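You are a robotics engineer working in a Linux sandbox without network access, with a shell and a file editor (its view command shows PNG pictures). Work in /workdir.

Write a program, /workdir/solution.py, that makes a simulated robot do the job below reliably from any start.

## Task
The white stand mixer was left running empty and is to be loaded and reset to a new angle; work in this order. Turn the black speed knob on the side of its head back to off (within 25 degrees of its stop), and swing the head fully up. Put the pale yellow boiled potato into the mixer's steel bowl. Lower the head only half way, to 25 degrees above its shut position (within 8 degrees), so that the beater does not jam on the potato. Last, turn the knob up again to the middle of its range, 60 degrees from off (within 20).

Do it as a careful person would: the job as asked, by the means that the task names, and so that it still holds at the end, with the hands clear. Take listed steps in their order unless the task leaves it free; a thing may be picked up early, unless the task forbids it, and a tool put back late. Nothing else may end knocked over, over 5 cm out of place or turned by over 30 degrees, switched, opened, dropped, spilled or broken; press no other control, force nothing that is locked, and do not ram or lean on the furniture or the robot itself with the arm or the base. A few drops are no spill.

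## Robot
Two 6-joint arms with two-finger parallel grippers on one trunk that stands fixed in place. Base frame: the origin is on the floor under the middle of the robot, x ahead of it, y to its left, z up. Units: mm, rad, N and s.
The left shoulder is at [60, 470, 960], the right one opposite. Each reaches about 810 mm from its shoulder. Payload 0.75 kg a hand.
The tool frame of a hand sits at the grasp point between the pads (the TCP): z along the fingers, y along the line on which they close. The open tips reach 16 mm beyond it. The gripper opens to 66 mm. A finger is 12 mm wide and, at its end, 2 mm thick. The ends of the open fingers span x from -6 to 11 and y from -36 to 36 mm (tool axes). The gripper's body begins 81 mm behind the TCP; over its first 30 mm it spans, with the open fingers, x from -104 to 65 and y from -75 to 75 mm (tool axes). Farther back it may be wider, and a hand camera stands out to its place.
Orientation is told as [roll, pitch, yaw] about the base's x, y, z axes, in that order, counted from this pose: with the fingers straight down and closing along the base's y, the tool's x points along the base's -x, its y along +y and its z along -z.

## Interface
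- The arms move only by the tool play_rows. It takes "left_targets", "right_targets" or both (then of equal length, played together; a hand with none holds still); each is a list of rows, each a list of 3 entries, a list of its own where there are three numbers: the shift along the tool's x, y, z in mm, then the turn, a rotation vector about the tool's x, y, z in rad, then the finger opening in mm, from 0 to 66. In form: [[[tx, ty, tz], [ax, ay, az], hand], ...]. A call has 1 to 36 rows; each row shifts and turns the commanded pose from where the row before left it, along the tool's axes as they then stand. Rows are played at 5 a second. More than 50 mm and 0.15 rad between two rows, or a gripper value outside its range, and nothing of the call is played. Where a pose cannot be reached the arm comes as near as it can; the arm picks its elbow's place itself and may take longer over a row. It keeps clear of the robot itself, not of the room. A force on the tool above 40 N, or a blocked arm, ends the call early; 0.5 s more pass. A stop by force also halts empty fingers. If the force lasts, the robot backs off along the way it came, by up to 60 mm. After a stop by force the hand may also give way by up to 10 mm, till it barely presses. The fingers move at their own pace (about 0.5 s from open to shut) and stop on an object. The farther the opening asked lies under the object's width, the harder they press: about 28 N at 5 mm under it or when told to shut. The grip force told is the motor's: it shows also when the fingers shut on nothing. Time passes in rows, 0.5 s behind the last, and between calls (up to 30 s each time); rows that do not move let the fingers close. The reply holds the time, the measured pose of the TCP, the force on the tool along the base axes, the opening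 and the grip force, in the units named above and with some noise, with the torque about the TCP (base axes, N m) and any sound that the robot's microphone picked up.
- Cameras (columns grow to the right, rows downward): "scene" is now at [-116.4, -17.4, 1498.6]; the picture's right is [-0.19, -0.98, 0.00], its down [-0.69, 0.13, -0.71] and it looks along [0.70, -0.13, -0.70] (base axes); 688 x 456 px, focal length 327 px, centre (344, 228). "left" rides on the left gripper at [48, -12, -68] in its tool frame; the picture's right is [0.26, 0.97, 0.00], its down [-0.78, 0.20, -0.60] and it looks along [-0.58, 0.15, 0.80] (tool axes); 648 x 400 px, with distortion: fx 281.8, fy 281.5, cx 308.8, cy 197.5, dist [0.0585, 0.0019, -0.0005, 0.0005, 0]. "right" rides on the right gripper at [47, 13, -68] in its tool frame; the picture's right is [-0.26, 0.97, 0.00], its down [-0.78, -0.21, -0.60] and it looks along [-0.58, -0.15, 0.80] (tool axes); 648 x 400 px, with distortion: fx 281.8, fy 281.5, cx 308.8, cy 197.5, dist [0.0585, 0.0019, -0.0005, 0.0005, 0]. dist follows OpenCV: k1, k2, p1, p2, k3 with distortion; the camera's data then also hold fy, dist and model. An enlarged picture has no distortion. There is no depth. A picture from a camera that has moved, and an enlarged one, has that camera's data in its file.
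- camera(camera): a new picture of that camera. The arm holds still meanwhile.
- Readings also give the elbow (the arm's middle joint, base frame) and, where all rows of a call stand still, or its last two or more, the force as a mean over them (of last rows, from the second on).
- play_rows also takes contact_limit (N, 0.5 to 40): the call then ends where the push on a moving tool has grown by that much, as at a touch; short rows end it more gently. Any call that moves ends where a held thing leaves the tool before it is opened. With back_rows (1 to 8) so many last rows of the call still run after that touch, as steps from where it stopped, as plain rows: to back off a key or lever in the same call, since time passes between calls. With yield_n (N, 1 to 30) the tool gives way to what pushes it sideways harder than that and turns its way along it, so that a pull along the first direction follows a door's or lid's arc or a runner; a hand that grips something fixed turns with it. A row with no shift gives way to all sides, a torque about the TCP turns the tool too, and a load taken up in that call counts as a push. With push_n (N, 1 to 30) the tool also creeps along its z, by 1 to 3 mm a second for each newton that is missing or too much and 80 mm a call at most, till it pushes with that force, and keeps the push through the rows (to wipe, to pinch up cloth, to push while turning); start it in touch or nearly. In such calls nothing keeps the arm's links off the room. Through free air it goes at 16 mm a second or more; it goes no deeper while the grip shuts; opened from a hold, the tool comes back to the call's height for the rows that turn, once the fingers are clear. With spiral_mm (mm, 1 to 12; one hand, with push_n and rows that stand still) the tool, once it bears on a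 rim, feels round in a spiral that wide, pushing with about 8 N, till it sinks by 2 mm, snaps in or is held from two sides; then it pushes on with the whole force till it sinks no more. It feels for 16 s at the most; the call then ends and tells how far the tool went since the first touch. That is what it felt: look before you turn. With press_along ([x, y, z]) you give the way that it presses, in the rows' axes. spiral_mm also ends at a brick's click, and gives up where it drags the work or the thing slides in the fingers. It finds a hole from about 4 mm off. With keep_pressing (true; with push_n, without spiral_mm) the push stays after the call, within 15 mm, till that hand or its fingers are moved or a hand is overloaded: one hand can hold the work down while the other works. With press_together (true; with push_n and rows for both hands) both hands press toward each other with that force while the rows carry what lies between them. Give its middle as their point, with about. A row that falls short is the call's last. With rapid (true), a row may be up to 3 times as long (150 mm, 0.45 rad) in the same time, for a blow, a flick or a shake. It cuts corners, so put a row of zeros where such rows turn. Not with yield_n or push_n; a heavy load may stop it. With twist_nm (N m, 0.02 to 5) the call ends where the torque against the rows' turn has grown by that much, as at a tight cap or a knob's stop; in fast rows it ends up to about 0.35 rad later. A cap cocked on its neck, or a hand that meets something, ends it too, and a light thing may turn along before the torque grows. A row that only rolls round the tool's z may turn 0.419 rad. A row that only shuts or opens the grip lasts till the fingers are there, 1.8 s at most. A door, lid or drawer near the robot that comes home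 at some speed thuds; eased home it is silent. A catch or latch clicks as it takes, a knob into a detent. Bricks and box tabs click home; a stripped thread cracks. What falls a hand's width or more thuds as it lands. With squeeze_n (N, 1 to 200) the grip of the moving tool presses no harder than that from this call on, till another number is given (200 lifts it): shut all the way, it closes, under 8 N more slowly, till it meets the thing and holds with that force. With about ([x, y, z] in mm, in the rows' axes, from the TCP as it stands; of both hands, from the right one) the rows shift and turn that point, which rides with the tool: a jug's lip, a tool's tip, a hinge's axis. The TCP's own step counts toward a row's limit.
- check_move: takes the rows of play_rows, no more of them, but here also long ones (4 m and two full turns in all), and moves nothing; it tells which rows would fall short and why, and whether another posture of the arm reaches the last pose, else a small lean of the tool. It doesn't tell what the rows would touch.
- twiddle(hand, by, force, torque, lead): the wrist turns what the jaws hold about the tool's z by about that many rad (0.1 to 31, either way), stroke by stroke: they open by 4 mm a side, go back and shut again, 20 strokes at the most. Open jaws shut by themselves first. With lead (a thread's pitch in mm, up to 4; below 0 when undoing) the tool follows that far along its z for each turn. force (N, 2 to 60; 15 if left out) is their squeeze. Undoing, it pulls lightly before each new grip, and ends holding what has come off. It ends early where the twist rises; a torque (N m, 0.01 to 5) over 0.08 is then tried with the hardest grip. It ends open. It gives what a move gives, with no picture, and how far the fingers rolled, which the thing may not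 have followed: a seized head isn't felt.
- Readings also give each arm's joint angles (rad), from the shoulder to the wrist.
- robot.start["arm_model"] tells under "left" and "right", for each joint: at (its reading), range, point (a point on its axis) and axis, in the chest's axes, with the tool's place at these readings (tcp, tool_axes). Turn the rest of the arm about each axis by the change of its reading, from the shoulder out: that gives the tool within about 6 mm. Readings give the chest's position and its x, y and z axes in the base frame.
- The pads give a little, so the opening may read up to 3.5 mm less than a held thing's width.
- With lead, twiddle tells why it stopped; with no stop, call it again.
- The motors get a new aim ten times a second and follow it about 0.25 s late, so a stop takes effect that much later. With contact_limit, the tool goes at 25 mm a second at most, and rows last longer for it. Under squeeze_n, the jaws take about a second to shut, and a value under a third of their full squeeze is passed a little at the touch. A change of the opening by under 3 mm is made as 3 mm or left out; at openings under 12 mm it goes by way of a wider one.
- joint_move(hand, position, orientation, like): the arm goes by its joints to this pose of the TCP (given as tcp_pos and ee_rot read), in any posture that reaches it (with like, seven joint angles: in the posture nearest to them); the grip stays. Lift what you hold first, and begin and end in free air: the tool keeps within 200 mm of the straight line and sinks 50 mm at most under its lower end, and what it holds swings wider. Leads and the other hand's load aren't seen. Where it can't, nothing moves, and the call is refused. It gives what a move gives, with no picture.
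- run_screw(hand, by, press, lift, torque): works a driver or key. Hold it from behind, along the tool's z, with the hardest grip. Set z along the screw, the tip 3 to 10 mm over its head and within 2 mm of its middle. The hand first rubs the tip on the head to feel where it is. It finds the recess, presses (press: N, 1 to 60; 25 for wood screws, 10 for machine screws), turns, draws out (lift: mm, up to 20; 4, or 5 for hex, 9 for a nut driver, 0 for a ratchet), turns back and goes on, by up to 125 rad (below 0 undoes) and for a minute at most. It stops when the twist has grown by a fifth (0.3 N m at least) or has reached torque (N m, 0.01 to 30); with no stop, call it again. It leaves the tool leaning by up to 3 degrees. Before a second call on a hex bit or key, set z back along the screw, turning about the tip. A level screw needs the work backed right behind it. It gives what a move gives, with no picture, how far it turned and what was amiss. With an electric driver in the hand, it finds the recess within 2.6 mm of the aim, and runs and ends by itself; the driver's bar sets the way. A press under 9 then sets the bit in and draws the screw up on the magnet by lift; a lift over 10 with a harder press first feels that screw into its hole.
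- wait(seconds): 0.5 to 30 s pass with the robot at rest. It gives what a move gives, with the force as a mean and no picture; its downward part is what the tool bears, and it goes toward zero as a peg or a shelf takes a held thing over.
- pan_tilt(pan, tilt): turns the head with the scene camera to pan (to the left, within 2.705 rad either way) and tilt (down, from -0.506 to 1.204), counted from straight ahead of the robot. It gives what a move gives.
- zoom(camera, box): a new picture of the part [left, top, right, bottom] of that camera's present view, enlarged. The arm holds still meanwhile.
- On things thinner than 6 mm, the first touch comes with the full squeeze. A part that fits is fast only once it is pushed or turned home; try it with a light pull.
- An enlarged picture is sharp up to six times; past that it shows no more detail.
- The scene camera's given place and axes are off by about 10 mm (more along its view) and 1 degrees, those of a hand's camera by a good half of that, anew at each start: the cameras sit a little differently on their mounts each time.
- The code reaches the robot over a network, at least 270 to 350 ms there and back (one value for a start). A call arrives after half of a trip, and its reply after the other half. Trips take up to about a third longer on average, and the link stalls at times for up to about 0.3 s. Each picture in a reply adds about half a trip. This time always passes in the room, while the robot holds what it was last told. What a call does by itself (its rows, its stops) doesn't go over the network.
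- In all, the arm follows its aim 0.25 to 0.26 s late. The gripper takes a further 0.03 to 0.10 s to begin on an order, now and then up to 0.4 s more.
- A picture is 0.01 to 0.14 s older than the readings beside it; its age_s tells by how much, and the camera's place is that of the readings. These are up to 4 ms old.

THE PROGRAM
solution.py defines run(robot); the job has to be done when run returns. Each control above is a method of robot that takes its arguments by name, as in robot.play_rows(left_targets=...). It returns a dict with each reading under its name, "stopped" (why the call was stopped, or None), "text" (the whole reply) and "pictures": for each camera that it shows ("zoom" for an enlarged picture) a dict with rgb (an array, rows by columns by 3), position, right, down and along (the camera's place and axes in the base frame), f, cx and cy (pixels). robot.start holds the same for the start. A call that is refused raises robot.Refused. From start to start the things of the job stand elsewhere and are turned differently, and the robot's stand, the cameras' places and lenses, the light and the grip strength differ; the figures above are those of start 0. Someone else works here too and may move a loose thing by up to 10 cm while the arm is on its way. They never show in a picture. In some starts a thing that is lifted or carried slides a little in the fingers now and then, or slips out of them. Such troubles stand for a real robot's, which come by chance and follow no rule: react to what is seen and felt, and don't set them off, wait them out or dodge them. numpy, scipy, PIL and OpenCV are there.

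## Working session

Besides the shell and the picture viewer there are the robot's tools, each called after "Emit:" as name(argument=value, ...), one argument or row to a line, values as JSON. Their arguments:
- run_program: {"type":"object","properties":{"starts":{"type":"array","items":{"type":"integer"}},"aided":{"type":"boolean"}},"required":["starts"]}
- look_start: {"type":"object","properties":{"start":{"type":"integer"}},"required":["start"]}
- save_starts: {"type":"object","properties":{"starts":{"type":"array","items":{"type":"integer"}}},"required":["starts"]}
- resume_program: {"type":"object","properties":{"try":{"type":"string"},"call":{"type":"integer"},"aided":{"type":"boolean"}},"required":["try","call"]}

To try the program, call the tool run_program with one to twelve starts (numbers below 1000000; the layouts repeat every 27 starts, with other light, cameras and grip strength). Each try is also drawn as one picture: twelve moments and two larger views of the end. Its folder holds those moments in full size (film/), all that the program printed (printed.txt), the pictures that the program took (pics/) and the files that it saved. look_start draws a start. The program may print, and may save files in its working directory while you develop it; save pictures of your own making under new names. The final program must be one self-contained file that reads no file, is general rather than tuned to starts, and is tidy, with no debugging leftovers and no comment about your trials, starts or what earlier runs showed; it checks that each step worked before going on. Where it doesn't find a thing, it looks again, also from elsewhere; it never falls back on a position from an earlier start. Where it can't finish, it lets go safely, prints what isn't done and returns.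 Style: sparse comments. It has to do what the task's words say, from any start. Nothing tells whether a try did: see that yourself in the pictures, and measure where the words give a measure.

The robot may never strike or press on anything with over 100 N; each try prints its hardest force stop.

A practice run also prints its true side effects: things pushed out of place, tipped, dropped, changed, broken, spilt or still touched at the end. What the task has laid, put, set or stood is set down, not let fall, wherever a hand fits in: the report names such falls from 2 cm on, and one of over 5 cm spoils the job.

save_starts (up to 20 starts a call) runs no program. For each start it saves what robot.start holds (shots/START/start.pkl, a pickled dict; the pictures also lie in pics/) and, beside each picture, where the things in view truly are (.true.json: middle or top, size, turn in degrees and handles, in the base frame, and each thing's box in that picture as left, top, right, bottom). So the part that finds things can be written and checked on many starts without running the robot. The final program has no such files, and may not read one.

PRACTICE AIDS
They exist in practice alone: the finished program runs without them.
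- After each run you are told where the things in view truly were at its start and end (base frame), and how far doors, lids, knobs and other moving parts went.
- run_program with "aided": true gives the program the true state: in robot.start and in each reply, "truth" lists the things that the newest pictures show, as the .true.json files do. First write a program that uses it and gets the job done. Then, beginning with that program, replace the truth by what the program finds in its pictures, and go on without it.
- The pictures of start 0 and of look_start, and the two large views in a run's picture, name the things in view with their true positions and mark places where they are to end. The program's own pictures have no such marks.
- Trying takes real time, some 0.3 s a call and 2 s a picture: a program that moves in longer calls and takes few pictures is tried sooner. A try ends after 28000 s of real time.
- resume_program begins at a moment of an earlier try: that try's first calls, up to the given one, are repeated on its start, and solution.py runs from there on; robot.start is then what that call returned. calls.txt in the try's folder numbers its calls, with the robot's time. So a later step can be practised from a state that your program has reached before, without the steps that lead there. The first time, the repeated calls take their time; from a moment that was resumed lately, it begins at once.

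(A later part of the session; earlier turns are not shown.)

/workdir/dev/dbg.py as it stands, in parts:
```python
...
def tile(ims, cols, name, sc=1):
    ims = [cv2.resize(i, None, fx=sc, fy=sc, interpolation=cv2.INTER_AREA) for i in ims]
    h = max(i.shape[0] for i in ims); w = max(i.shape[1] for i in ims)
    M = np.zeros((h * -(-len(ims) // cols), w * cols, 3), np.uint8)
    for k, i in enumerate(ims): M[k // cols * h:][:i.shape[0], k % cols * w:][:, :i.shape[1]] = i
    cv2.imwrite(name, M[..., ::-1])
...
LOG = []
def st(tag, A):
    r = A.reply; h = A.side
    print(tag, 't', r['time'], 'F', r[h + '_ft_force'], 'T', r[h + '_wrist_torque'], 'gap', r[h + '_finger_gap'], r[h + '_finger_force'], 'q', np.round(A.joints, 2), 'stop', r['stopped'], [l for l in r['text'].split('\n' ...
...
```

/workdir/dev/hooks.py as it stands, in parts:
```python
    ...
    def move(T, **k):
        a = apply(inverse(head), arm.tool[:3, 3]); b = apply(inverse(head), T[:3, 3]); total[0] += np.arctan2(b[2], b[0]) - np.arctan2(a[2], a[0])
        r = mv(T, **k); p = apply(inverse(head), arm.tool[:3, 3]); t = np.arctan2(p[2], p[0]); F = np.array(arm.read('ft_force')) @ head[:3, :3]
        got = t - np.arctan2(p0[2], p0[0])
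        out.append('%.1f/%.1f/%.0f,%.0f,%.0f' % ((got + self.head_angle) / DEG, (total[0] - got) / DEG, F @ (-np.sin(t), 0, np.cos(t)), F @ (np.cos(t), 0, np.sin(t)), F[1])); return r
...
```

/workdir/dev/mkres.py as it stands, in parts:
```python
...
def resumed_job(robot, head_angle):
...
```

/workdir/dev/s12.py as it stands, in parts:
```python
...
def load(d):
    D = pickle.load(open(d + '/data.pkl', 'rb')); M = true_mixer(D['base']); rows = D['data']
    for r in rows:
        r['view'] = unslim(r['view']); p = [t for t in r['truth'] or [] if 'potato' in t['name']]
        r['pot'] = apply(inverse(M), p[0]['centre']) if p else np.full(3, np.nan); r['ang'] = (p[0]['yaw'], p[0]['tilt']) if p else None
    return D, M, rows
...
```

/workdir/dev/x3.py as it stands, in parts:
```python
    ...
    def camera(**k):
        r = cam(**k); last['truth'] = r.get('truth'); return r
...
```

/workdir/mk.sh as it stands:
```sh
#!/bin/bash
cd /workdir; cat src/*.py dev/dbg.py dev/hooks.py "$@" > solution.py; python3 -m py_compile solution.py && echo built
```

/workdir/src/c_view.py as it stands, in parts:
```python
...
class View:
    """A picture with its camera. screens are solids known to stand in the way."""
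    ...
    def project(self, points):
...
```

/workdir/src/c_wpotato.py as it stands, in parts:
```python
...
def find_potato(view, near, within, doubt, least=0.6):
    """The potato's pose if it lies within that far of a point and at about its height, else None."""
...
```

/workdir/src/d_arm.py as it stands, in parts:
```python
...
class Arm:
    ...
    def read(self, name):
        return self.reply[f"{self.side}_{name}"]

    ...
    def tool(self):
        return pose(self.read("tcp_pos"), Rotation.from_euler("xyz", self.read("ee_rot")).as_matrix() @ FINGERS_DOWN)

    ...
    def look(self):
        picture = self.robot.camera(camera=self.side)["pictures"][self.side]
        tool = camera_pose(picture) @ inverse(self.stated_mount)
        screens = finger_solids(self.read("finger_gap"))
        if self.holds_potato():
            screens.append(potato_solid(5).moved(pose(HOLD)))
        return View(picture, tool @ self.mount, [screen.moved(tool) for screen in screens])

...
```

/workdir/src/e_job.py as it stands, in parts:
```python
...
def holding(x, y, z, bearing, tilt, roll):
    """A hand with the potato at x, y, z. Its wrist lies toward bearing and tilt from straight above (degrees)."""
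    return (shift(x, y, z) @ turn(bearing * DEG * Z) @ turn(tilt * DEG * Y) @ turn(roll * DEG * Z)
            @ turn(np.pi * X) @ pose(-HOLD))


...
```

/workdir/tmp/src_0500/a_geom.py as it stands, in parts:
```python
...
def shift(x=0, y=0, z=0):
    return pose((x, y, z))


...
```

```bash
cd /workdir && ls runs/071_start306 && cat runs/071_start306/printed.txt | head -60 && grep -n "stop\|short" runs/071_start306/full.txt | cut -c1-260 | head -60
```

```text
calls.txt
film
film.png
full.txt
l00.jpg
l01.jpg
l02.jpg
l03.jpg
l04.jpg
l05.jpg
l06.jpg
l07.jpg
l08.jpg
l09.jpg
l10.jpg
l11.jpg
l12.jpg
l13.jpg
l14.jpg
l15.jpg
l16.jpg
l17.jpg
l18.jpg
l19.jpg
l20.jpg
l21.jpg
l22.jpg
l23.jpg
l24.jpg
l25.jpg
l26.jpg
l27.jpg
l28.jpg
l29.jpg
l30.jpg
l31.jpg
l32.jpg
l33.jpg
l34.jpg
l35.jpg
l36.jpg
l37.jpg
l38.jpg
l39.jpg
l40.jpg
l41.jpg
l42.jpg
l43.jpg
l44.jpg
l45.jpg
l46.jpg
l47.jpg
l48.jpg
l49.jpg
l50.jpg
l51.jpg
l52.jpg
l53.jpg
l54.jpg
l55.jpg
l56.jpg
l57.jpg
l58.jpg
l59.jpg
l60.jpg
l61.jpg
l62.jpg
l63.jpg
l64.jpg
l65.jpg
l66.jpg
log.jpg
pics
printed.txt
rec.pkl
solution.py
Trying to put the potato into the bowl: the potato is not where it was
  !! left t 128.4 stopped in row 8 (left hand): the force on the tool passed its limit at 40 N (the readings are from after the st
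Trying to put the potato into the bowl: the left hand stopped 15 mm short
  !! left t 158.0 stopped in row 8 (left hand): the force on the tool passed its limit at 40 N (the readings are from after the st
Trying to put the potato into the bowl: the left hand stopped 19 mm short
  !! left t 190.0 stopped in row 7 (left hand): the force on the tool passed its limit at 40 N (the readings are from after the st
Trying to put the potato into the bowl: the left hand stopped 18 mm short
  !! left t 213.5 None [] F [-8.7  5.6 10.4] q [0.33, 0.89, 0.0, 1.28, 1.86, 0.09, -1.93] time: 213.5|left_tcp_pos: [703.6, 233.1,
Trying to put the potato into the bowl: the left hand stopped 16 mm short
  !! left t 242.7 stopped in row 7 (left hand): the force on the tool passed its limit at 40 N (the readings are from after the st
Trying to put the potato into the bowl: the left hand stopped 18 mm short
  !! left t 272.5 stopped in row 8 (left hand): the force on the tool passed its limit at 40 N (the readings are from after the st
Trying to put the potato into the bowl: the left hand stopped 19 mm short
Done.
32:  !! left t 128.4 stopped in row 8 (left hand): the force on the tool passed its limit at 40 N (the readings are from after the stop); the commanded pose is now the measured one [] F [-7.1  1.   1. ] q [0.3, 1.19, 0.0, 0.65, 0.58, 0.51, -0.76] time: 128.4|l
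33:Trying to put the potato into the bowl: the left hand stopped 15 mm short
41:  !! left t 158.0 stopped in row 8 (left hand): the force on the tool passed its limit at 40 N (the readings are from after the stop); the commanded pose is now the measured one [] F [17.3 -4.7 -2.4] q [0.3, 1.19, 0.0, 0.63, 0.57, 0.53, -0.75] time: 158.0|l
42:Trying to put the potato into the bowl: the left hand stopped 19 mm short
50:  !! left t 190.0 stopped in row 7 (left hand): the force on the tool passed its limit at 40 N (the readings are from after the stop); the commanded pose is now the measured one [] F [15.3 -4.5 -1. ] q [0.29, 1.19, 0.0, 0.64, 0.58, 0.52, -0.77] time: 190.0|
51:Trying to put the potato into the bowl: the left hand stopped 18 mm short
58:Trying to put the potato into the bowl: the left hand stopped 16 mm short
66:  !! left t 242.7 stopped in row 7 (left hand): the force on the tool passed its limit at 40 N (the readings are from after the stop); the commanded pose is now the measured one [] F [14.4 -3.3 -0.8] q [0.3, 1.19, 0.0, 0.64, 0.57, 0.52, -0.75] time: 242.7|l
67:Trying to put the potato into the bowl: the left hand stopped 18 mm short
75:  !! left t 272.5 stopped in row 8 (left hand): the force on the tool passed its limit at 40 N (the readings are from after the stop); the commanded pose is now the measured one [] F [-10.4   1.7   1.2] q [0.3, 1.19, 0.0, 0.64, 0.58, 0.52, -0.77] time: 272.
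76:Trying to put the potato into the bowl: the left hand stopped 19 mm short
```

View /workdir/runs/071_start306/log.jpg

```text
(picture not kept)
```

```bash
cd /workdir && sed -n 18,95p runs/071_start306/full.txt | cut -c1-420; cat src/b_model.py; cat dev/hooks.py
```

```text
 swing right 2.7/4.3/-20,-1,9 10.1/3.9/-17,-3,1 17.4/3.6/-16,-3,-1 24.0/4.0/-14,-7,2 30.8/4.2/-15,-8,-2 37.7/4.3/-14,-8,1 44.2/3.4/-11,-18,2 47.9/2.3/-5,-18,10 48.3/3.0/-16,-23,25 48.3/1.9/-13,-29,19
 #7 head sup 0.85 angle 49.8 [1.3 0.2 1.5 0.  0.  0.8]
 #8 potato (array([698.2, 212.6, 780.7]), array([ 638.2, -257.3,    3.6]), -25)
 #9 potato (array([685.6, 202.3, 792.4]), array([-12.6, -10.3,  11.7]), -175)
== choose_grasp t 95.8 peak F 20 (np.float64(156.84264532999757), 40, 0) gaps 65.9 65.6
 #10 potato None
Trying to put the potato into the bowl: the potato is not where it was
 #11 potato (array([753.6, 191.7, 787.8]), array([ 693.6, -278.2,   10.6]), 36)
 #12 potato (array([732.8, 188. , 804.1]), array([-20.9,  -3.7,  16.3]), 34)
== choose_grasp t 113.2 peak F 19 (np.float64(142.26434665108513), 50, 0) gaps 65.9 65.6
 #13 potato (array([749.1, 207.7, 791.1]), array([ 16.3,  19.7, -13. ]), 128)
 #14 potato (array([747.8, 207.3, 790.6]), array([-1.3, -0.4, -0.5]), 11)
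 #15 potato (array([747.3, 201.9, 790.1]), array([-0.4, -5.5, -0.5]), 4)
 #16 potato (array([746.8, 201.6, 790.4]), array([-0.5, -0.3,  0.4]), 6)
  !! left t 128.4 stopped in row 8 (left hand): the force on the tool passed its limit at 40 N (the readings are from after the stop); the commanded pose is now the measured one [] F [-7.1  1.   1. ] q [0.3, 1.19, 0.0, 0.65, 0.58, 0.51, -0.76] time: 128.4|left_tcp_pos: [748.3, 202.4, 811.0]|left_ee_rot: [0.018, -0.897, -0.672]|left_ft_force: [-7.1, 1.0, 1.0]|left_wrist_torque: [-0.13, -0.02, 0.04]|left_finger_gap: 65
Trying to put the potato into the bowl: the left hand stopped 15 mm short
 #17 potato (array([753.7, 191.8, 787.5]), array([ 693.7, -278.1,   10.4]), -148)
 #18 potato (array([734. , 187.9, 803.7]), array([-19.8,  -3.9,  16.1]), 33)
== choose_grasp t 142.3 peak F 23 (np.float64(142.29389155538746), 50, 0) gaps 65.9 65.6
 #19 potato (array([749.4, 207. , 791.2]), array([ 15.5,  19.1, -12.4]), 130)
 #20 potato (array([746.1, 207.9, 791.8]), array([-3.4,  0.8,  0.6]), 17)
 #21 potato (array([747.1, 202.3, 790.4]), array([ 1. , -5.6, -1.5]), 6)
 #22 potato (array([747.9, 201.5, 790. ]), array([ 0.8, -0.8, -0.3]), 0)
  !! left t 158.0 stopped in row 8 (left hand): the force on the tool passed its limit at 40 N (the readings are from after the stop); the commanded pose is now the measured one [] F [17.3 -4.7 -2.4] q [0.3, 1.19, 0.0, 0.63, 0.57, 0.53, -0.75] time: 158.0|left_tcp_pos: [748.9, 202.7, 815.4]|left_ee_rot: [0.014, -0.895, -0.672]|left_ft_force: [17.3, -4.7, -2.4]|left_wrist_torque: [0.12, 0.23, -0.18]|left_finger_gap: 6
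Trying to put the potato into the bowl: the left hand stopped 19 mm short
 #23 potato (array([753. , 191.8, 788.1]), array([ 693. , -278.1,   11. ]), 34)
 #24 potato (array([734.7, 187.4, 803. ]), array([-18.3,  -4.4,  14.9]), 30)
== choose_grasp t 171.5 peak F 23 (np.float64(142.2847012803693), 50, 0) gaps 65.9 65.6
 #25 potato (array([750.6, 206.7, 790.4]), array([ 15.8,  19.3, -12.6]), -53)
 #26 potato (array([732.8, 208.4, 770.8]), array([-17.8,   1.6, -19.6]), 134)
 #27 potato (array([748.9, 205.7, 789.1]), array([16.2, -2.6, 18.3]), 102)
 #28 potato (array([747. , 202.2, 790. ]), array([-1.9, -3.5,  0.8]), 6)
  !! left t 190.0 stopped in row 7 (left hand): the force on the tool passed its limit at 40 N (the readings are from after the stop); the commanded pose is now the measured one [] F [15.3 -4.5 -1. ] q [0.29, 1.19, 0.0, 0.64, 0.58, 0.52, -0.77] time: 190.0|left_tcp_pos: [749.8, 205.5, 813.7]|left_ee_rot: [0.017, -0.895, -0.676]|left_ft_force: [15.3, -4.5, -1.0]|left_wrist_torque: [0.17, 0.22, -0.14]|left_finger_gap: 
Trying to put the potato into the bowl: the left hand stopped 18 mm short
 #29 potato (array([752.6, 191.2, 789.4]), array([ 692.6, -278.7,   12.3]), 37)
 #30 potato (array([736.2, 187.1, 802.7]), array([-16.4,  -4.1,  13.3]), 31)
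== choose_grasp t 203.7 peak F 24 (np.float64(142.30498013925865), 50, 0) gaps 65.9 65.6
 #31 potato (array([743.7, 208.5, 795. ]), array([ 7.5, 21.4, -7.7]), 27)
 #32 potato (array([750.7, 206.6, 789.2]), array([ 7. , -1.8, -5.8]), 5)
  !! left t 213.5 None [] F [-8.7  5.6 10.4] q [0.33, 0.89, 0.0, 1.28, 1.86, 0.09, -1.93] time: 213.5|left_tcp_pos: [703.6, 233.1, 825.3]|left_ee_rot: [0.017, -1.0, -0.45]|left_ft_force: [-8.7, 5.6, 10.4]|left_wrist_torque: [-0.09, -0.06, -0.27]|left_finger_gap: 65.9|left_finger_force: 0.1|left_joint angles: [0.328, 0.89, 0.0, 1.279, 1.85
Trying to put the potato into the bowl: the left hand stopped 16 mm short
 #33 potato (array([753.2, 191.7, 788.2]), array([ 693.2, -278.2,   11. ]), 33)
 #34 potato (array([735.5, 187.5, 802.7]), array([-17.7,  -4.2,  14.5]), 29)
== choose_grasp t 227.4 peak F 18 (np.float64(142.31034972239584), 50, 0) gaps 65.9 65.6
 #35 potato (array([744.8, 208.2, 794.5]), array([ 9.4, 20.7, -8.2]), 22)
 #36 potato (array([749.1, 207.2, 790.2]), array([ 4.3, -1.1, -4.3]), 12)
 #37 potato (array([748.2, 202. , 790. ]), array([-0.9, -5.2, -0.3]), 6)
 #38 potato (array([747.6, 201.5, 790. ]), array([-0.6, -0.4,  0.1]), 8)
  !! left t 242.7 stopped in row 7 (left hand): the force on the tool passed its limit at 40 N (the readings are from after the stop); the commanded pose is now the measured one [] F [14.4 -3.3 -0.8] q [0.3, 1.19, 0.0, 0.64, 0.57, 0.52, -0.75] time: 242.7|left_tcp_pos: [748.9, 202.1, 813.5]|left_ee_rot: [0.024, -0.896, -0.679]|left_ft_force: [14.4, -3.3, -0.8]|left_wrist_torque: [0.11, 0.25, -0.18]|left_finger_gap: 6
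Trying to put the potato into the bowl: the left hand stopped 18 mm short
 #39 potato (array([753.2, 191.7, 788.1]), array([ 693.2, -278.2,   11. ]), 33)
 #40 potato (array([733.8, 187.7, 804.3]), array([-19.4,  -4. ,  16.2]), 33)
== choose_grasp t 256.6 peak F 24 (np.float64(142.273870866385), 50, 0) gaps 65.9 65.6
 #41 potato (array([744.2, 208.1, 795.1]), array([10.4, 20.4, -9.2]), 27)
 #42 potato (array([747.7, 208.3, 791.5]), array([ 3.4,  0.3, -3.6]), 16)
 #43 potato (array([747.7, 202.4, 790.1]), array([ 0. , -5.9, -1.4]), 8)
 #44 potato (array([747.9, 201.5, 790. ]), array([ 0.2, -0.9, -0.1]), 4)
  !! left t 272.5 stopped in row 8 (left hand): the force on the tool passed its limit at 40 N (the readings are from after the stop); the commanded pose is now the measured one [] F [-10.4   1.7   1.2] q [0.3, 1.19, 0.0, 0.64, 0.58, 0.52, -0.77] time: 272.5|left_tcp_pos: [749.4, 202.8, 814.9]|left_ee_rot: [0.021, -0.9, -0.681]|left_ft_force: [-10.4, 1.7, 1.2]|left_wrist_torque: [-0.11, -0.13, 0.13]|left_finger_gap: 
Trying to put the potato into the bowl: the left hand stopped 19 mm short
 #45 potato (array([752.8, 191.3, 788.8]), array([ 692.8, -278.6,   11.7]), 32)
 #46 potato (array([735.1, 187.4, 803.2]), array([-17.7,  -4. ,  14.3]), 30)
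== choose_grasp t 286.2 peak F 24 (np.float64(142.28913613484605), 50, 0) gaps 65.9 65.6
 #47 potato (array([744.9, 208. , 794.6]), array([ 9.8, 20.7, -8.6]), 24)
 #48 potato (array([746.4, 208.7, 792.2]), array([ 1.5,  0.7, -2.4]), 19)
 #49 potato (array([748.4, 202.2, 789.6]), array([ 2. , -6.5, -2.6]), 4)
 grip left 51.8 6.5 t 303.6
== pick_potato t 320.1 peak F 26  gaps 51.5 65.6
 #50 potato (array([ 292.3,   -7.5, 1010.3]), array([9.2, 0.2, 4. ]), 58)
 #51 potato (array([ 290.8,   -7.5, 1007.7]), array([-1.5,  0. , -2.7]), 54)
 #52 potato (array([ 289.6,   -6.6, 1005. ]), array([-1.2,  0.9, -2.7]), 55)
 grip right 43.5 7.1 t 339.6
== hand_over t 348.7 peak F 15  gaps 65.6 43.5
 #53 locate sup 0.80 [10.7 -3.6 -0.5] [-0.3 -2.3  0.3]
 #54 track 0.88 [ 1.   2.4 -0.4] [ 0.3 -0.1 -0.1]
 #55 track 0.90 [ 1.9 -2.1 -0.8] [ 0.2  0.2 -0.3]
 #56 track 0.76 [ 0.9 -0.4  0.1] [ 0.   0.  -0.1]
 #57 track 0.87 [ 1.1 -1.2 -0.2] [ 0.1  0.2 -0.1]
 #58 track 0.82 [ 0.6  0.1 -0.1] [0.2 0.3 0. ]
# ---------------------------------------------------------------- the things
# The mixer's frame has its origin on the hinge, x toward the nose, y toward the knob's side, z up.

KNOB = np.array([50.0, 0.0, 56.0])
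FIN_TOP = 84.0
HANDLE = np.array([302.0, 0.0, 56.0])
BOWL = np.array([206.0, 0.0, -41.0])
TABLE_Z = -232.0
HEAD_UP, HEAD_HALF = 50 * DEG, 25 * DEG
KNOB_MIDDLE = 60 * DEG
POTATO_RADII = np.array([25.0, 28.5, 21.5])
POTATO_SQUEEZE = 5.0
HOLD = np.array([3.0, 0.0, 6.0])


def lifted(angle):
    return turn(-angle * Y)


def knob_frame(angle):
    """In the head's frame; z is the pointer."""
    return pose(KNOB) @ turn(-angle * Y)


def tubes(name, tone, line, radius):
    line = np.asarray(line, float)
    return [Solid(name, tone, ring(a, b - a, radius, 12), ring(b, b - a, radius, 12)) for a, b in zip(line, line[1:])]


def head_solids():
    shell = Solid("shell", 0, slab(0, 271, 60, 11, -1), slab(-30, 273, 61, 11, 36),
                  slab(-33, 273, 61, 11, 81), slab(-29, 225, 57.5, 11, 116.5))
    bend = [(292 + 10 * np.sin(t), 24 + 10 * np.cos(t), 56) for t in np.linspace(0, np.pi / 2, 4)]
    half = np.array([(275, 34, 56)] + bend)
    handle = tubes("handle", -1, np.vstack([half, half[::-1] * (1, -1, 1)]), 5.3)
    dial = Solid("dial", 0, ring(KNOB + 61.8 * Y, Y, 34.3, 48), ring(KNOB + 62.3 * Y, Y, 34.3, 48))
    knob = Solid("knob", -1, ring(KNOB + 62.3 * Y, Y, 15.3), ring(KNOB + 75.5 * Y, Y, 14.4))
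    hub = Solid("hub", -1, ring((206, 0, -1), Z, 44, 40), ring((206, 0, -25.4), Z, 44, 40))
    return [shell, dial, knob, hub] + handle


HEAD = head_solids()
VENTS = [Solid(f"vent{i}", -1, box((2.9 + 14.1 * i, 9.7 + 14.1 * i), (-40, 40), (116.6, 116.9))) for i in range(6)]
STAND = [Solid("rim", 0, ring(BOWL, Z, 99, 64), ring(BOWL - 0.5 * Z, Z, 99, 64)),
         Solid("bowl", 0, *(ring((206, 0, z), Z, r, 48) for r, z in
                            ((98.6, -41.6), (99, -70), (98, -100), (91.5, -130), (80, -158), (62, -177)))),
         Solid("column", 0, slab(-6, 89, 63, 10, -192), slab(-22, 77, 52, 10, -8))]
BASE = Solid("base", None, box((-30, 310), (-110, 110), (TABLE_Z, -192)))


def mixer_parts(head_angle):
    return [solid.moved(lifted(head_angle)) for solid in HEAD + VENTS] + STAND


def potato_solid(margin):
    return Solid("potato", None, *(ring(z * Z, Z, np.sqrt(1 - z * z), 16) * (POTATO_RADII.max() + margin)
                                   for z in np.linspace(-0.98, 0.98, 9)))


def finger_solids(gap):
    return [Solid("finger", None, box((-3, 11), (s * (gap / 2 - 2), s * (gap / 2 + 3)), (18,)),
                  box((-22, 24), (s * (gap / 2 - 2), s * (gap / 2 + 34)), (-48, -80))) for s in (1, -1)]


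def fingertip_outline():
    lines = np.array([[(-10.9, 35.5, -14), (-1.2, 33, 15.7)], [(-1.2, 33, 15.7), (9.3, 33, 15.7)],
                      [(9.3, 33, 15.7), (15.1, 46.4, -14)], [(10.8, 33.3, 8), (15.1, 35.4, -14)]])
    return np.array([np.r_[a + t * (b - a), unit(b - a), Z, 0] for side in (1, -1)
                     for (a, b), count in zip(lines * (1, side, 1), (24, 16, 24, 16))
                     for t in np.linspace(0.08, 0.92, count)])




np.set_printoptions(precision=1, suppress=True, linewidth=200)
import pickle, traceback
REC = []
def _wrap(name, after):
    f = globals()[name]
    def g(*a, **k):
        r = f(*a, **k); after(r, *a, **k); return r
    globals()[name] = g
def _label(im, text):
    im = cv2.resize(im, None, fx=min(648 / im.shape[1], 400 / im.shape[0]), fy=min(648 / im.shape[1], 400 / im.shape[0]), interpolation=cv2.INTER_AREA)
    cv2.putText(im, '%d %s' % (len(LOG), text), (4, 22), 0, 0.8, (255, 255, 0), 2); LOG.append(im)
def _slim(view): return {k: v for k, v in view.__dict__.items() if k not in ('image', 'screens')}, [s.points for s in view.screens]
def _locate(r, view, solids, expected, about, doubt):
    print(' #%d locate sup %.2f' % (len(LOG), r[1]), apply(inverse(expected) @ r[0], about) - about, diff(expected, r[0])[3:])
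    REC.append(('locate', _slim(view), solids is HEAD, expected, about, doubt, r))
    _label(overlay(view, r[0], outline_for(view, solids, 3)(r[0])), 'locate')
def _track(r, view, solids, expected, about):
    r, sup = r; REC.append(('track', _slim(view), expected, about, r, sup))
    print(' #%d track %.2f' % (len(LOG), sup), apply(inverse(r), about) - apply(inverse(expected), about), diff(expected, r)[3:])
    _label(overlay(view, r, outline_for(view, solids, 3)(r)), 'track')
def _head(r, view, mixer):
    print(' #%d head sup %.2f angle %.1f' % (len(LOG), r[1], np.arcsin(r[0][2, 0]) / DEG), diff(mixer, upright(r[0])))
    _label(overlay(view, r[0], outline_for(view, HEAD, 4)(r[0])), 'head')
def _potato(r, view, near, within, doubt, least=0.6):
    im = view.rgb.copy()
    for rim in yellow_blobs(view):
        for u in rim.astype(int): cv2.circle(im, tuple(u.tolist()), 1, (255, 0, 0), -1)
    REC.append(('potato', _slim(view), near, within, doubt, least, r))
    if r is not None:
        s = Solid('p', 0, *(ring(z * Z, Z, np.sqrt(1 - z * z), 24) * POTATO_RADII for z in np.sin(np.linspace(-1.5, 1.5, 15))))
        for u in view.trace(r, outline([s], apply(inverse(r), view.eye), 4))[1]: cv2.circle(im, tuple(np.round(u).astype(int).tolist()), 1, (0, 0, 255), -1)
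    print(' #%d potato' % len(LOG), None if r is None else (r[:3, 3], r[:3, 3] - near, round(turn_of(r)[2] / DEG)))
    _label(im, 'potato')
_wrap('yellow_in_bowl', lambda r, view, mixer: (print(' yellow in bowl %.3f' % r), _label(view.rgb.copy(), 'bowl %.2f' % r)))
_wrap('locate', _locate); _wrap('track', _track); _wrap('fit_head', _head); _wrap('find_potato', _potato)
_wrap('fin_angle', lambda r, view, head: (print(' fin', round(r / DEG)), REC.append(('fin', _slim(view), head, r))))
_wrap('search_mixer', lambda r, view: print(' search %.2f' % r[1], r[0][:3, 3]))
def _method(cls, name, after):
    f = getattr(cls, name)
    def g(self, *a, **k):
        r = f(self, *a, **k); after(self, r, *a, **k); return r
    setattr(cls, name, g)
PEAK = [0]
def _play(self, r, rows, **k):
    F = np.array(self.read('ft_force')); PEAK[0] = max(PEAK[0], np.linalg.norm(F))
    heard = [l for l in self.reply['text'].split('\n') if 'heard' in l]
    if not r or heard: print('  !!' if not r else '  ..', self.side, 't', self.reply['time'], self.reply['stopped'], heard, 'F', F, 'q', np.round(self.joints, 2).tolist(), '' if r else self.reply['text'][:250].replace('\n', '|'))
_method(Arm, 'play', _play)
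_method(Arm, 'grip', lambda self, r, o, **k: o == 0 and print(' grip', self.side, r, self.read('finger_force'), 't', self.reply['time']))
def _peak(name):
    def after(self, r, *a, **k):
        print('==', name, 't', max(self.right.reply['time'], self.left.reply['time']), 'peak F %.0f' % PEAK[0], '' if r is None else r, 'gaps', self.left.read('finger_gap'), self.right.read('finger_gap')); PEAK[0] = 0
    return after
for _n in ('set_knob', 'swing', 'pick_potato', 'choose_grasp', 'hand_over', 'put_in_bowl', 'potato_in_bowl'): _method(Job, _n, _peak(_n))
_run = run
def run(robot):
    try: (MAIN if 'MAIN' in globals() else _run)(robot)
    except Exception: print(traceback.format_exc())
    if LOG: tile(LOG, 6, 'log.jpg', 0.5)
    for i, im in enumerate(LOG): cv2.imwrite('l%02d.jpg' % i, im[..., ::-1])
    pickle.dump(REC, open('rec.pkl', 'wb'))
_swing = Job.swing
def _sw(self, arm, handle, goal, within):
    head = self.mixer @ lifted(self.head_angle); head = pose(handle - apply(head, HANDLE)) @ head
    mv = arm.move; p0 = apply(inverse(head), arm.tool[:3, 3]); out = []; total = [0]
    def move(T, **k):
        a = apply(inverse(head), arm.tool[:3, 3]); b = apply(inverse(head), T[:3, 3]); total[0] += np.arctan2(b[2], b[0]) - np.arctan2(a[2], a[0])
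        r = mv(T, **k); p = apply(inverse(head), arm.tool[:3, 3]); t = np.arctan2(p[2], p[0]); F = np.array(arm.read('ft_force')) @ head[:3, :3]
        got = t - np.arctan2(p0[2], p0[0])
        out.append('%.1f/%.1f/%.0f,%.0f,%.0f' % ((got + self.head_angle) / DEG, (total[0] - got) / DEG, F @ (-np.sin(t), 0, np.cos(t)), F @ (np.cos(t), 0, np.sin(t)), F[1])); return r
    arm.move = move
    try: _swing(self, arm, handle, goal, within)
    finally: del arm.move; print(' swing', arm.side, ' '.join(out))
Job.swing = _sw
_run2 = run
def run(robot):
    import io, contextlib
    buf = io.StringIO()
    with contextlib.redirect_stdout(buf): _run2(robot)
    open('full.txt', 'w').write(buf.getvalue())
    print('\n'.join(l[:130] for l in buf.getvalue().split('\n') if l and (l[0] not in ' =' or l.startswith('  !!') or l.startswith('  File') or 'thud' in l)))
_wrap('fit_mount', lambda r, view: print(' mount', r[:3, 3] - view.eye))
```

View /workdir/runs/071_start306/film.png

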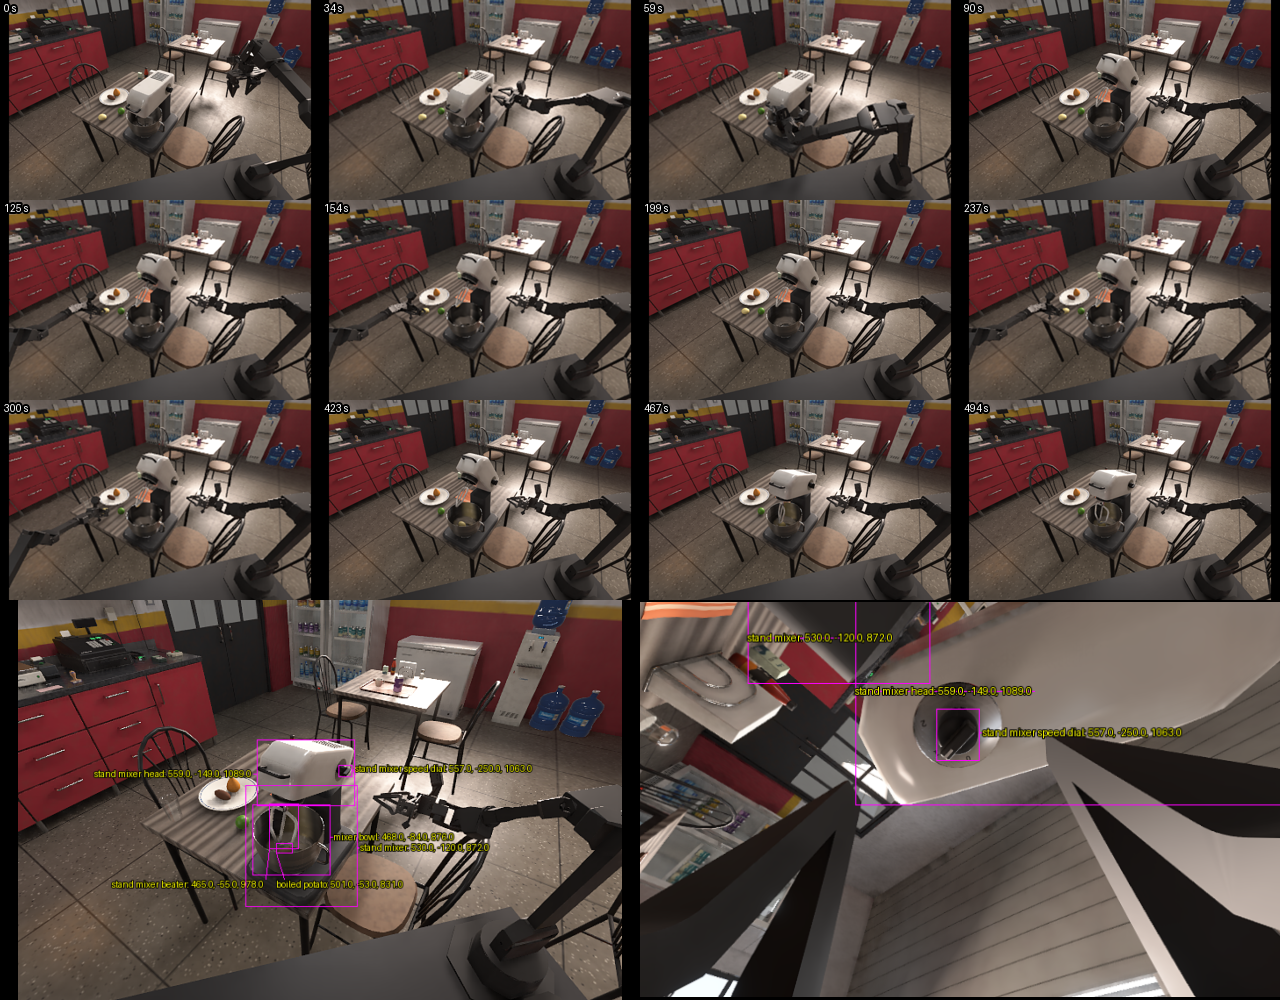

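```bash
cd /workdir && awk '{print}' runs/071_start306/calls.txt | cut -c1-150 | sed -n 60,110p; cat dev/mkres.py; cat dev/x13.py; cat dev/dbg.py | head -60
```

```text
60 119.8 s camera
61 122.2 s play_rows
62 122.6 s camera
63 124.7 s play_rows
64 125.0 s camera
65 128.4 s play_rows
66 130.1 s play_rows
67 132.5 s play_rows
68 137.2 s play_rows
69 137.6 s camera
70 142.3 s play_rows
71 142.6 s camera
72 146.3 s play_rows
73 146.7 s camera
74 148.8 s play_rows
75 149.1 s camera
76 151.6 s play_rows
77 152.1 s camera
78 154.2 s play_rows
79 154.6 s camera
80 158.0 s play_rows
81 159.6 s play_rows
82 162.0 s play_rows
83 166.7 s play_rows
84 167.0 s camera
85 171.5 s play_rows
86 171.8 s camera
87 175.9 s play_rows
88 176.3 s camera
89 179.2 s play_rows
90 179.5 s camera
91 182.3 s play_rows
92 183.6 s play_rows
93 183.9 s camera
94 186.3 s play_rows
95 186.7 s camera
96 190.0 s play_rows
97 191.7 s play_rows
98 194.1 s play_rows
99 198.8 s play_rows
100 199.2 s camera
101 203.7 s play_rows
102 204.0 s camera
103 207.9 s play_rows
104 208.3 s camera
105 210.7 s play_rows
106 211.1 s camera
107 213.5 s play_rows
108 215.2 s play_rows
109 217.6 s play_rows
110 222.4 s play_rows
"""usage: mkres.py START x y z yawdeg > extra ; embeds the start's data for a resumed try"""
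import sys, pickle, glob, json
import numpy as np
exec(''.join(open(f).read() for f in sorted(glob.glob('/workdir/src/*.py'))))
n = sys.argv[1]
S = pickle.load(open(f'/workdir/shots/{n}/start.pkl', 'rb'))
class R: start = S
job = Job(R)
view = View(S['pictures']['scene']); found, sup = search_mixer(view)
data = {k: v for k, v in S.items() if k not in ('pictures', 'text', 'truth')}
print('START =', repr(json.loads(json.dumps(data, default=lambda a: np.asarray(a).tolist()))))
print('MOUNTS =', {a.side: (a.stated_mount.tolist(), a.mount.tolist()) for a in (job.left, job.right)})
print('MIXER =', upright(found).tolist())
print('''
def resumed_job(robot, head_angle):
    global fit_mount
    now = dict(robot.start)
    pic = dict(rgb=np.zeros((8, 8, 3), np.uint8), position=[0, 0, 0], along=[0, 0, 1], right=[1, 0, 0], f=1, cx=1, cy=1)
    class Fake:
        start = dict(START, pictures=dict(left=pic, right=pic))
        def __getattr__(self, k): return getattr(robot, k)
    fit_mount = lambda view: np.eye(4)
    job = Job(Fake())
    job.left.reply.update(robot.wait(seconds=0.5))
    for a in (job.left, job.right): a.stated_mount, a.mount = map(np.array, MOUNTS[a.side])
    job.mixer = np.array(MIXER); job.measure_head()
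    job.right.rest, job.right.rest_joints = job.mixer @ BESIDE_KNOB, WRIST_BENT_UP["right"]
    return job
''')
def MAIN(robot):
    job = resumed_job(robot, 0); job.camera_lean = 0; job.head_angle = HEAD_UP
    job.left.rest = pose((300.3, 469.8, 1158.2), FINGERS_DOWN); job.left.rest_joints = np.array(START['left_joint angles'])
    print('Result', attempt(robot, 'load', job.load_potato, 8))
np.set_printoptions(precision=2, suppress=True, linewidth=200)
def overlay(view, T, edges, gamma=0.8):
    im = (255 * (view.rgb / 255.) ** gamma).astype(np.uint8).copy()
    for u in view.trace(T, edges)[1]: cv2.circle(im, (int(round(u[0])), int(round(u[1]))), 1, (0, 255, 0), -1)
    return im
def tile(ims, cols, name, sc=1):
    ims = [cv2.resize(i, None, fx=sc, fy=sc, interpolation=cv2.INTER_AREA) for i in ims]
    h = max(i.shape[0] for i in ims); w = max(i.shape[1] for i in ims)
    M = np.zeros((h * -(-len(ims) // cols), w * cols, 3), np.uint8)
    for k, i in enumerate(ims): M[k // cols * h:][:i.shape[0], k % cols * w:][:, :i.shape[1]] = i
    cv2.imwrite(name, M[..., ::-1])
def true_mixer(things):
    h = [t for t in things if t['name'] == 'stand mixer head'][0]
    return aim(h['pivot'], Z, np.cross(Z, h['axis']))
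def diff(A, B):
    D = inverse(A) @ B
    return np.r_[D[:3, 3], turn_of(D) / DEG]
LOG = []
def st(tag, A):
    r = A.reply; h = A.side
    print(tag, 't', r['time'], 'F', r[h + '_ft_force'], 'T', r[h + '_wrist_torque'], 'gap', r[h + '_finger_gap'], r[h + '_finger_force'], 'q', np.round(A.joints, 2), 'stop', r['stopped'], [l for l in r['text'].split('\n') if 'sound' in l or 'hear' in l])
def see(A, solids, T, about, doubt, tag):
    v, tool = A.look()
    T2, sup = measure(v, tool, A.opening, solids, T, about, doubt)
    print(tag, 'support %.2f' % sup, 'moved', apply(inverse(T) @ T2, about) - about, diff(T, T2)[3:], 'tool in model', apply(inverse(T2), tool[:3, 3]))
    LOG.append(overlay(v, T2, outline_for(v, solids, 3, [f.moved(tool) for f in finger_solids(A.opening)])(T2)))
    return T2

def beater_solids(spin):
    half = np.array([(0, 0, -62), (43, 0, -69), (50, 0, -78), (50, 0, -126), (45.5, 0, -138), (16, 0, -163), (0, 0, -167)])
    place = shift(206) @ turn(spin * Z)
    return (tubes("beater", 0, apply(place, np.vstack([half, half[-2::-1] * (-1, 1, 1)])), 4)
            + tubes("beater", 0, apply(place, half[[0, -1]]), 3.7))
```

Emit:
save_starts(
  starts=[306,316],
)

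```text
shots/306: start.pkl, pics/000_scene.true.json, pics/000_right.true.json, pics/000_left.true.json
shots/316: start.pkl, pics/000_scene.true.json, pics/000_right.true.json, pics/000_left.true.json
```

```bash
cd /workdir && python3 - <<'E'
import json
for t in json.load(open('shots/306/pics/000_scene.true.json')) if isinstance(json.load(open('shots/306/pics/000_scene.true.json')),list) else json.load(open('shots/306/pics/000_scene.true.json'))['things']:
    print({k:v for k,v in t.items() if k in('name','middle','top','size','pivot')})
E
python3 dev/mkres.py 306 > dev/res306.py
cat > dev/x14.py <<'E'
def MAIN(robot):
    job = resumed_job(robot, 0); arm = job.left
    arm.reply.update(robot.wait(seconds=0.5)); st('start', arm); print(arm.tool[:3, 3])
    potato = find_potato(arm.look(), np.array([747., 202, 790]), 40, 30, least=0.45)
    grip = holding(*potato[:3, 3], 142.3, 50, 0); print('goal', grip[:3, 3])
    for back in (35, 28, 22, 16, 11, 6, 3, 0):
        ok = arm.move(grip @ shift(z=-back), stride=4)
        print(back, ok, 'want', (grip @ shift(z=-back))[:3, 3], 'is', arm.tool[:3, 3], 'F', arm.read('ft_force'), 'T', arm.read('wrist_torque'), np.round(arm.joints, 2).tolist())
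        if back in (22, 6, 0) or not ok:
            v = View(robot.camera(camera='scene')['pictures']['scene']); u = v.project(arm.tool[None, :3, 3])[0]
            LOG.append(cv2.resize(robot.zoom(camera='scene', box=[int(u[0] - 70), int(u[1] - 35), int(u[0] + 35), int(u[1] + 35)])['pictures']['zoom']['rgb'], (1296, 864)))
        if not ok: break
    tile(LOG, 2, 'z.jpg', 0.7)
E
./mk.sh dev/res306.py dev/x14.py
```

```text
{'name': 'stand mixer speed dial', 'pivot': [547.0, -224.0, 1048.0]}
{'name': 'stand mixer head', 'pivot': [626.0, -216.0, 992.0]}
{'name': 'boiled potato', 'size': [50.0, 57.0, 43.0]}
{'name': 'mixer bowl', 'size': [237.0, 200.0, 150.0]}
built
```

Emit:
resume_program(
  try="071_start306",
  call=64,
)

```text
start 306: the program ran to its end; ended at 145 s after 19 calls; force stops 2, the hardest at 40 N; side effects: none; picture: runs/073_start306/film.png
truly, at the start (base frame, mm): stand mixer speed dial middle [539.0, -232.0, 1048.0], turned to 60.0 degrees (shut 0.0, open 120.0); stand mixer head middle [538.0, -128.0, 1046.0], turned to -0.0 degrees (shut 0.0, open 50.0); boiled potato middle [684.0, 209.0, 781.0], turned 170.0 degrees; mixer bowl middle [468.0, -84.0, 876.0], turned -135.0 degrees
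truly, at the end (base frame, mm): stand mixer speed dial middle [582.0, -274.0, 1066.0], turned to 0.0 degrees (shut 0.0, open 120.0); stand mixer head middle [598.0, -187.0, 1121.0], turned to 49.5 degrees (shut 0.0, open 50.0); boiled potato middle [745.0, 192.0, 781.0], turned 166.0 degrees; mixer bowl middle [468.0, -84.0, 876.0], turned -135.0 degrees; green lime middle [714.0, 78.0, 786.0], turned 135.0 degrees; table glass middle [827.0, 332.0, 807.0], turned 135.0 degrees; fried kibbeh middle [901.0, 154.0, 786.0], turned 135.0 degrees; lunch plate middle [926.0, 130.0, 770.0], turned -127.0 degrees; chicken croquette middle [948.0, 110.0, 804.0], turned 163.0 degrees; stand mixer beater middle [478.0, -67.0, 1083.0], turned to 12025.1 degrees (shut 0.0, open 180.0); stand mixer middle [530.0, -120.0, 872.0], turned -135.0 degrees; orange wiping cloth middle [890.0, -155.0, 761.0], its own corners [[1012.0, -154.0, 761.0], [893.0, -36.0, 764.0], [774.0, -154.0, 761.0], [892.0, -271.0, 761.0]], 100% lying open
truly, parts that move: stand mixer speed dial turns from 0 (shut) to 120 (open) degrees: 60 at the start, -0 to 60 on the way, 0 at the end; stand mixer head turns from 0 (shut) to 50 (open) degrees: -0 at the start, -0 to 50 on the way, 49.5 at the end; stand mixer beater turns from 0 (shut) to 180 (open) degrees: 7197 at the start, 7197 to 12025.1 on the way, 12025.1 at the end
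start t 129.0 F [-13.9, 2.7, 5.0] T [0.08, -0.18, 0.11] gap 65.9 0.2 q [ 0.3  1.   0.   1.   0.8  0.4 -0.9] stop None []
[719.9 223.2 825.8]
goal [745.2 203.2 796.2]
35 True want [723.9 219.6 818.7] is [726.6 218.1 827.7] F [-23.5, 5.3, 4.3] T [-0.05, -0.24, 0.17] [0.28, 1.03, 0.0, 0.92, 0.74, 0
28 True want [728.2 216.3 814.2] is [730.  215.1 818.3] F [-23.8, 5.5, 4.6] T [-0.07, -0.23, 0.2] [0.29, 1.06, 0.0, 0.88, 0.69, 0.
22 True want [731.8 213.5 810.3] is [733.3 213.2 812.4] F [-24.7, 7.0, 5.4] T [-0.09, -0.24, 0.19] [0.29, 1.09, 0.0, 0.83, 0.67, 0
16 True want [735.5 210.7 806.5] is [735.6 209.4 808. ] F [-25.1, 7.3, 6.0] T [-0.06, -0.2, 0.18] [0.29, 1.12, 0.0, 0.78, 0.65, 0.
11 True want [738.5 208.3 803.3] is [738.7 207.1 804.2] F [-11.6, 2.4, 5.1] T [0.12, 0.01, -0.02] [0.29, 1.15, 0.0, 0.74, 0.63, 0.
6 True want [741.5 206.  800. ] is [741.8 205.  800.8] F [-27.1, 7.7, 5.7] T [-0.1, -0.24, 0.17] [0.3, 1.18, 0.0, 0.69, 0.6, 0.51,
3 True want [743.3 204.6 798.1] is [743.9 203.7 801.5] F [-29.2, 7.4, 8.5] T [0.11, -0.18, 0.1] [0.3, 1.19, 0.0, 0.66, 0.59, 0.52,
  !! left t 144.4 stopped in row 3 (left hand): the force on the tool passed its limit at 40 N (the readings are from after the st
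0 False want [745.2 203.2 796.2] is [747.3 202.9 810.1] F [17.9, -4.1, -1.4] T [0.16, 0.23, -0.14] [0.3, 1.19, 0.0, 0.65, 0.57, 0.
```

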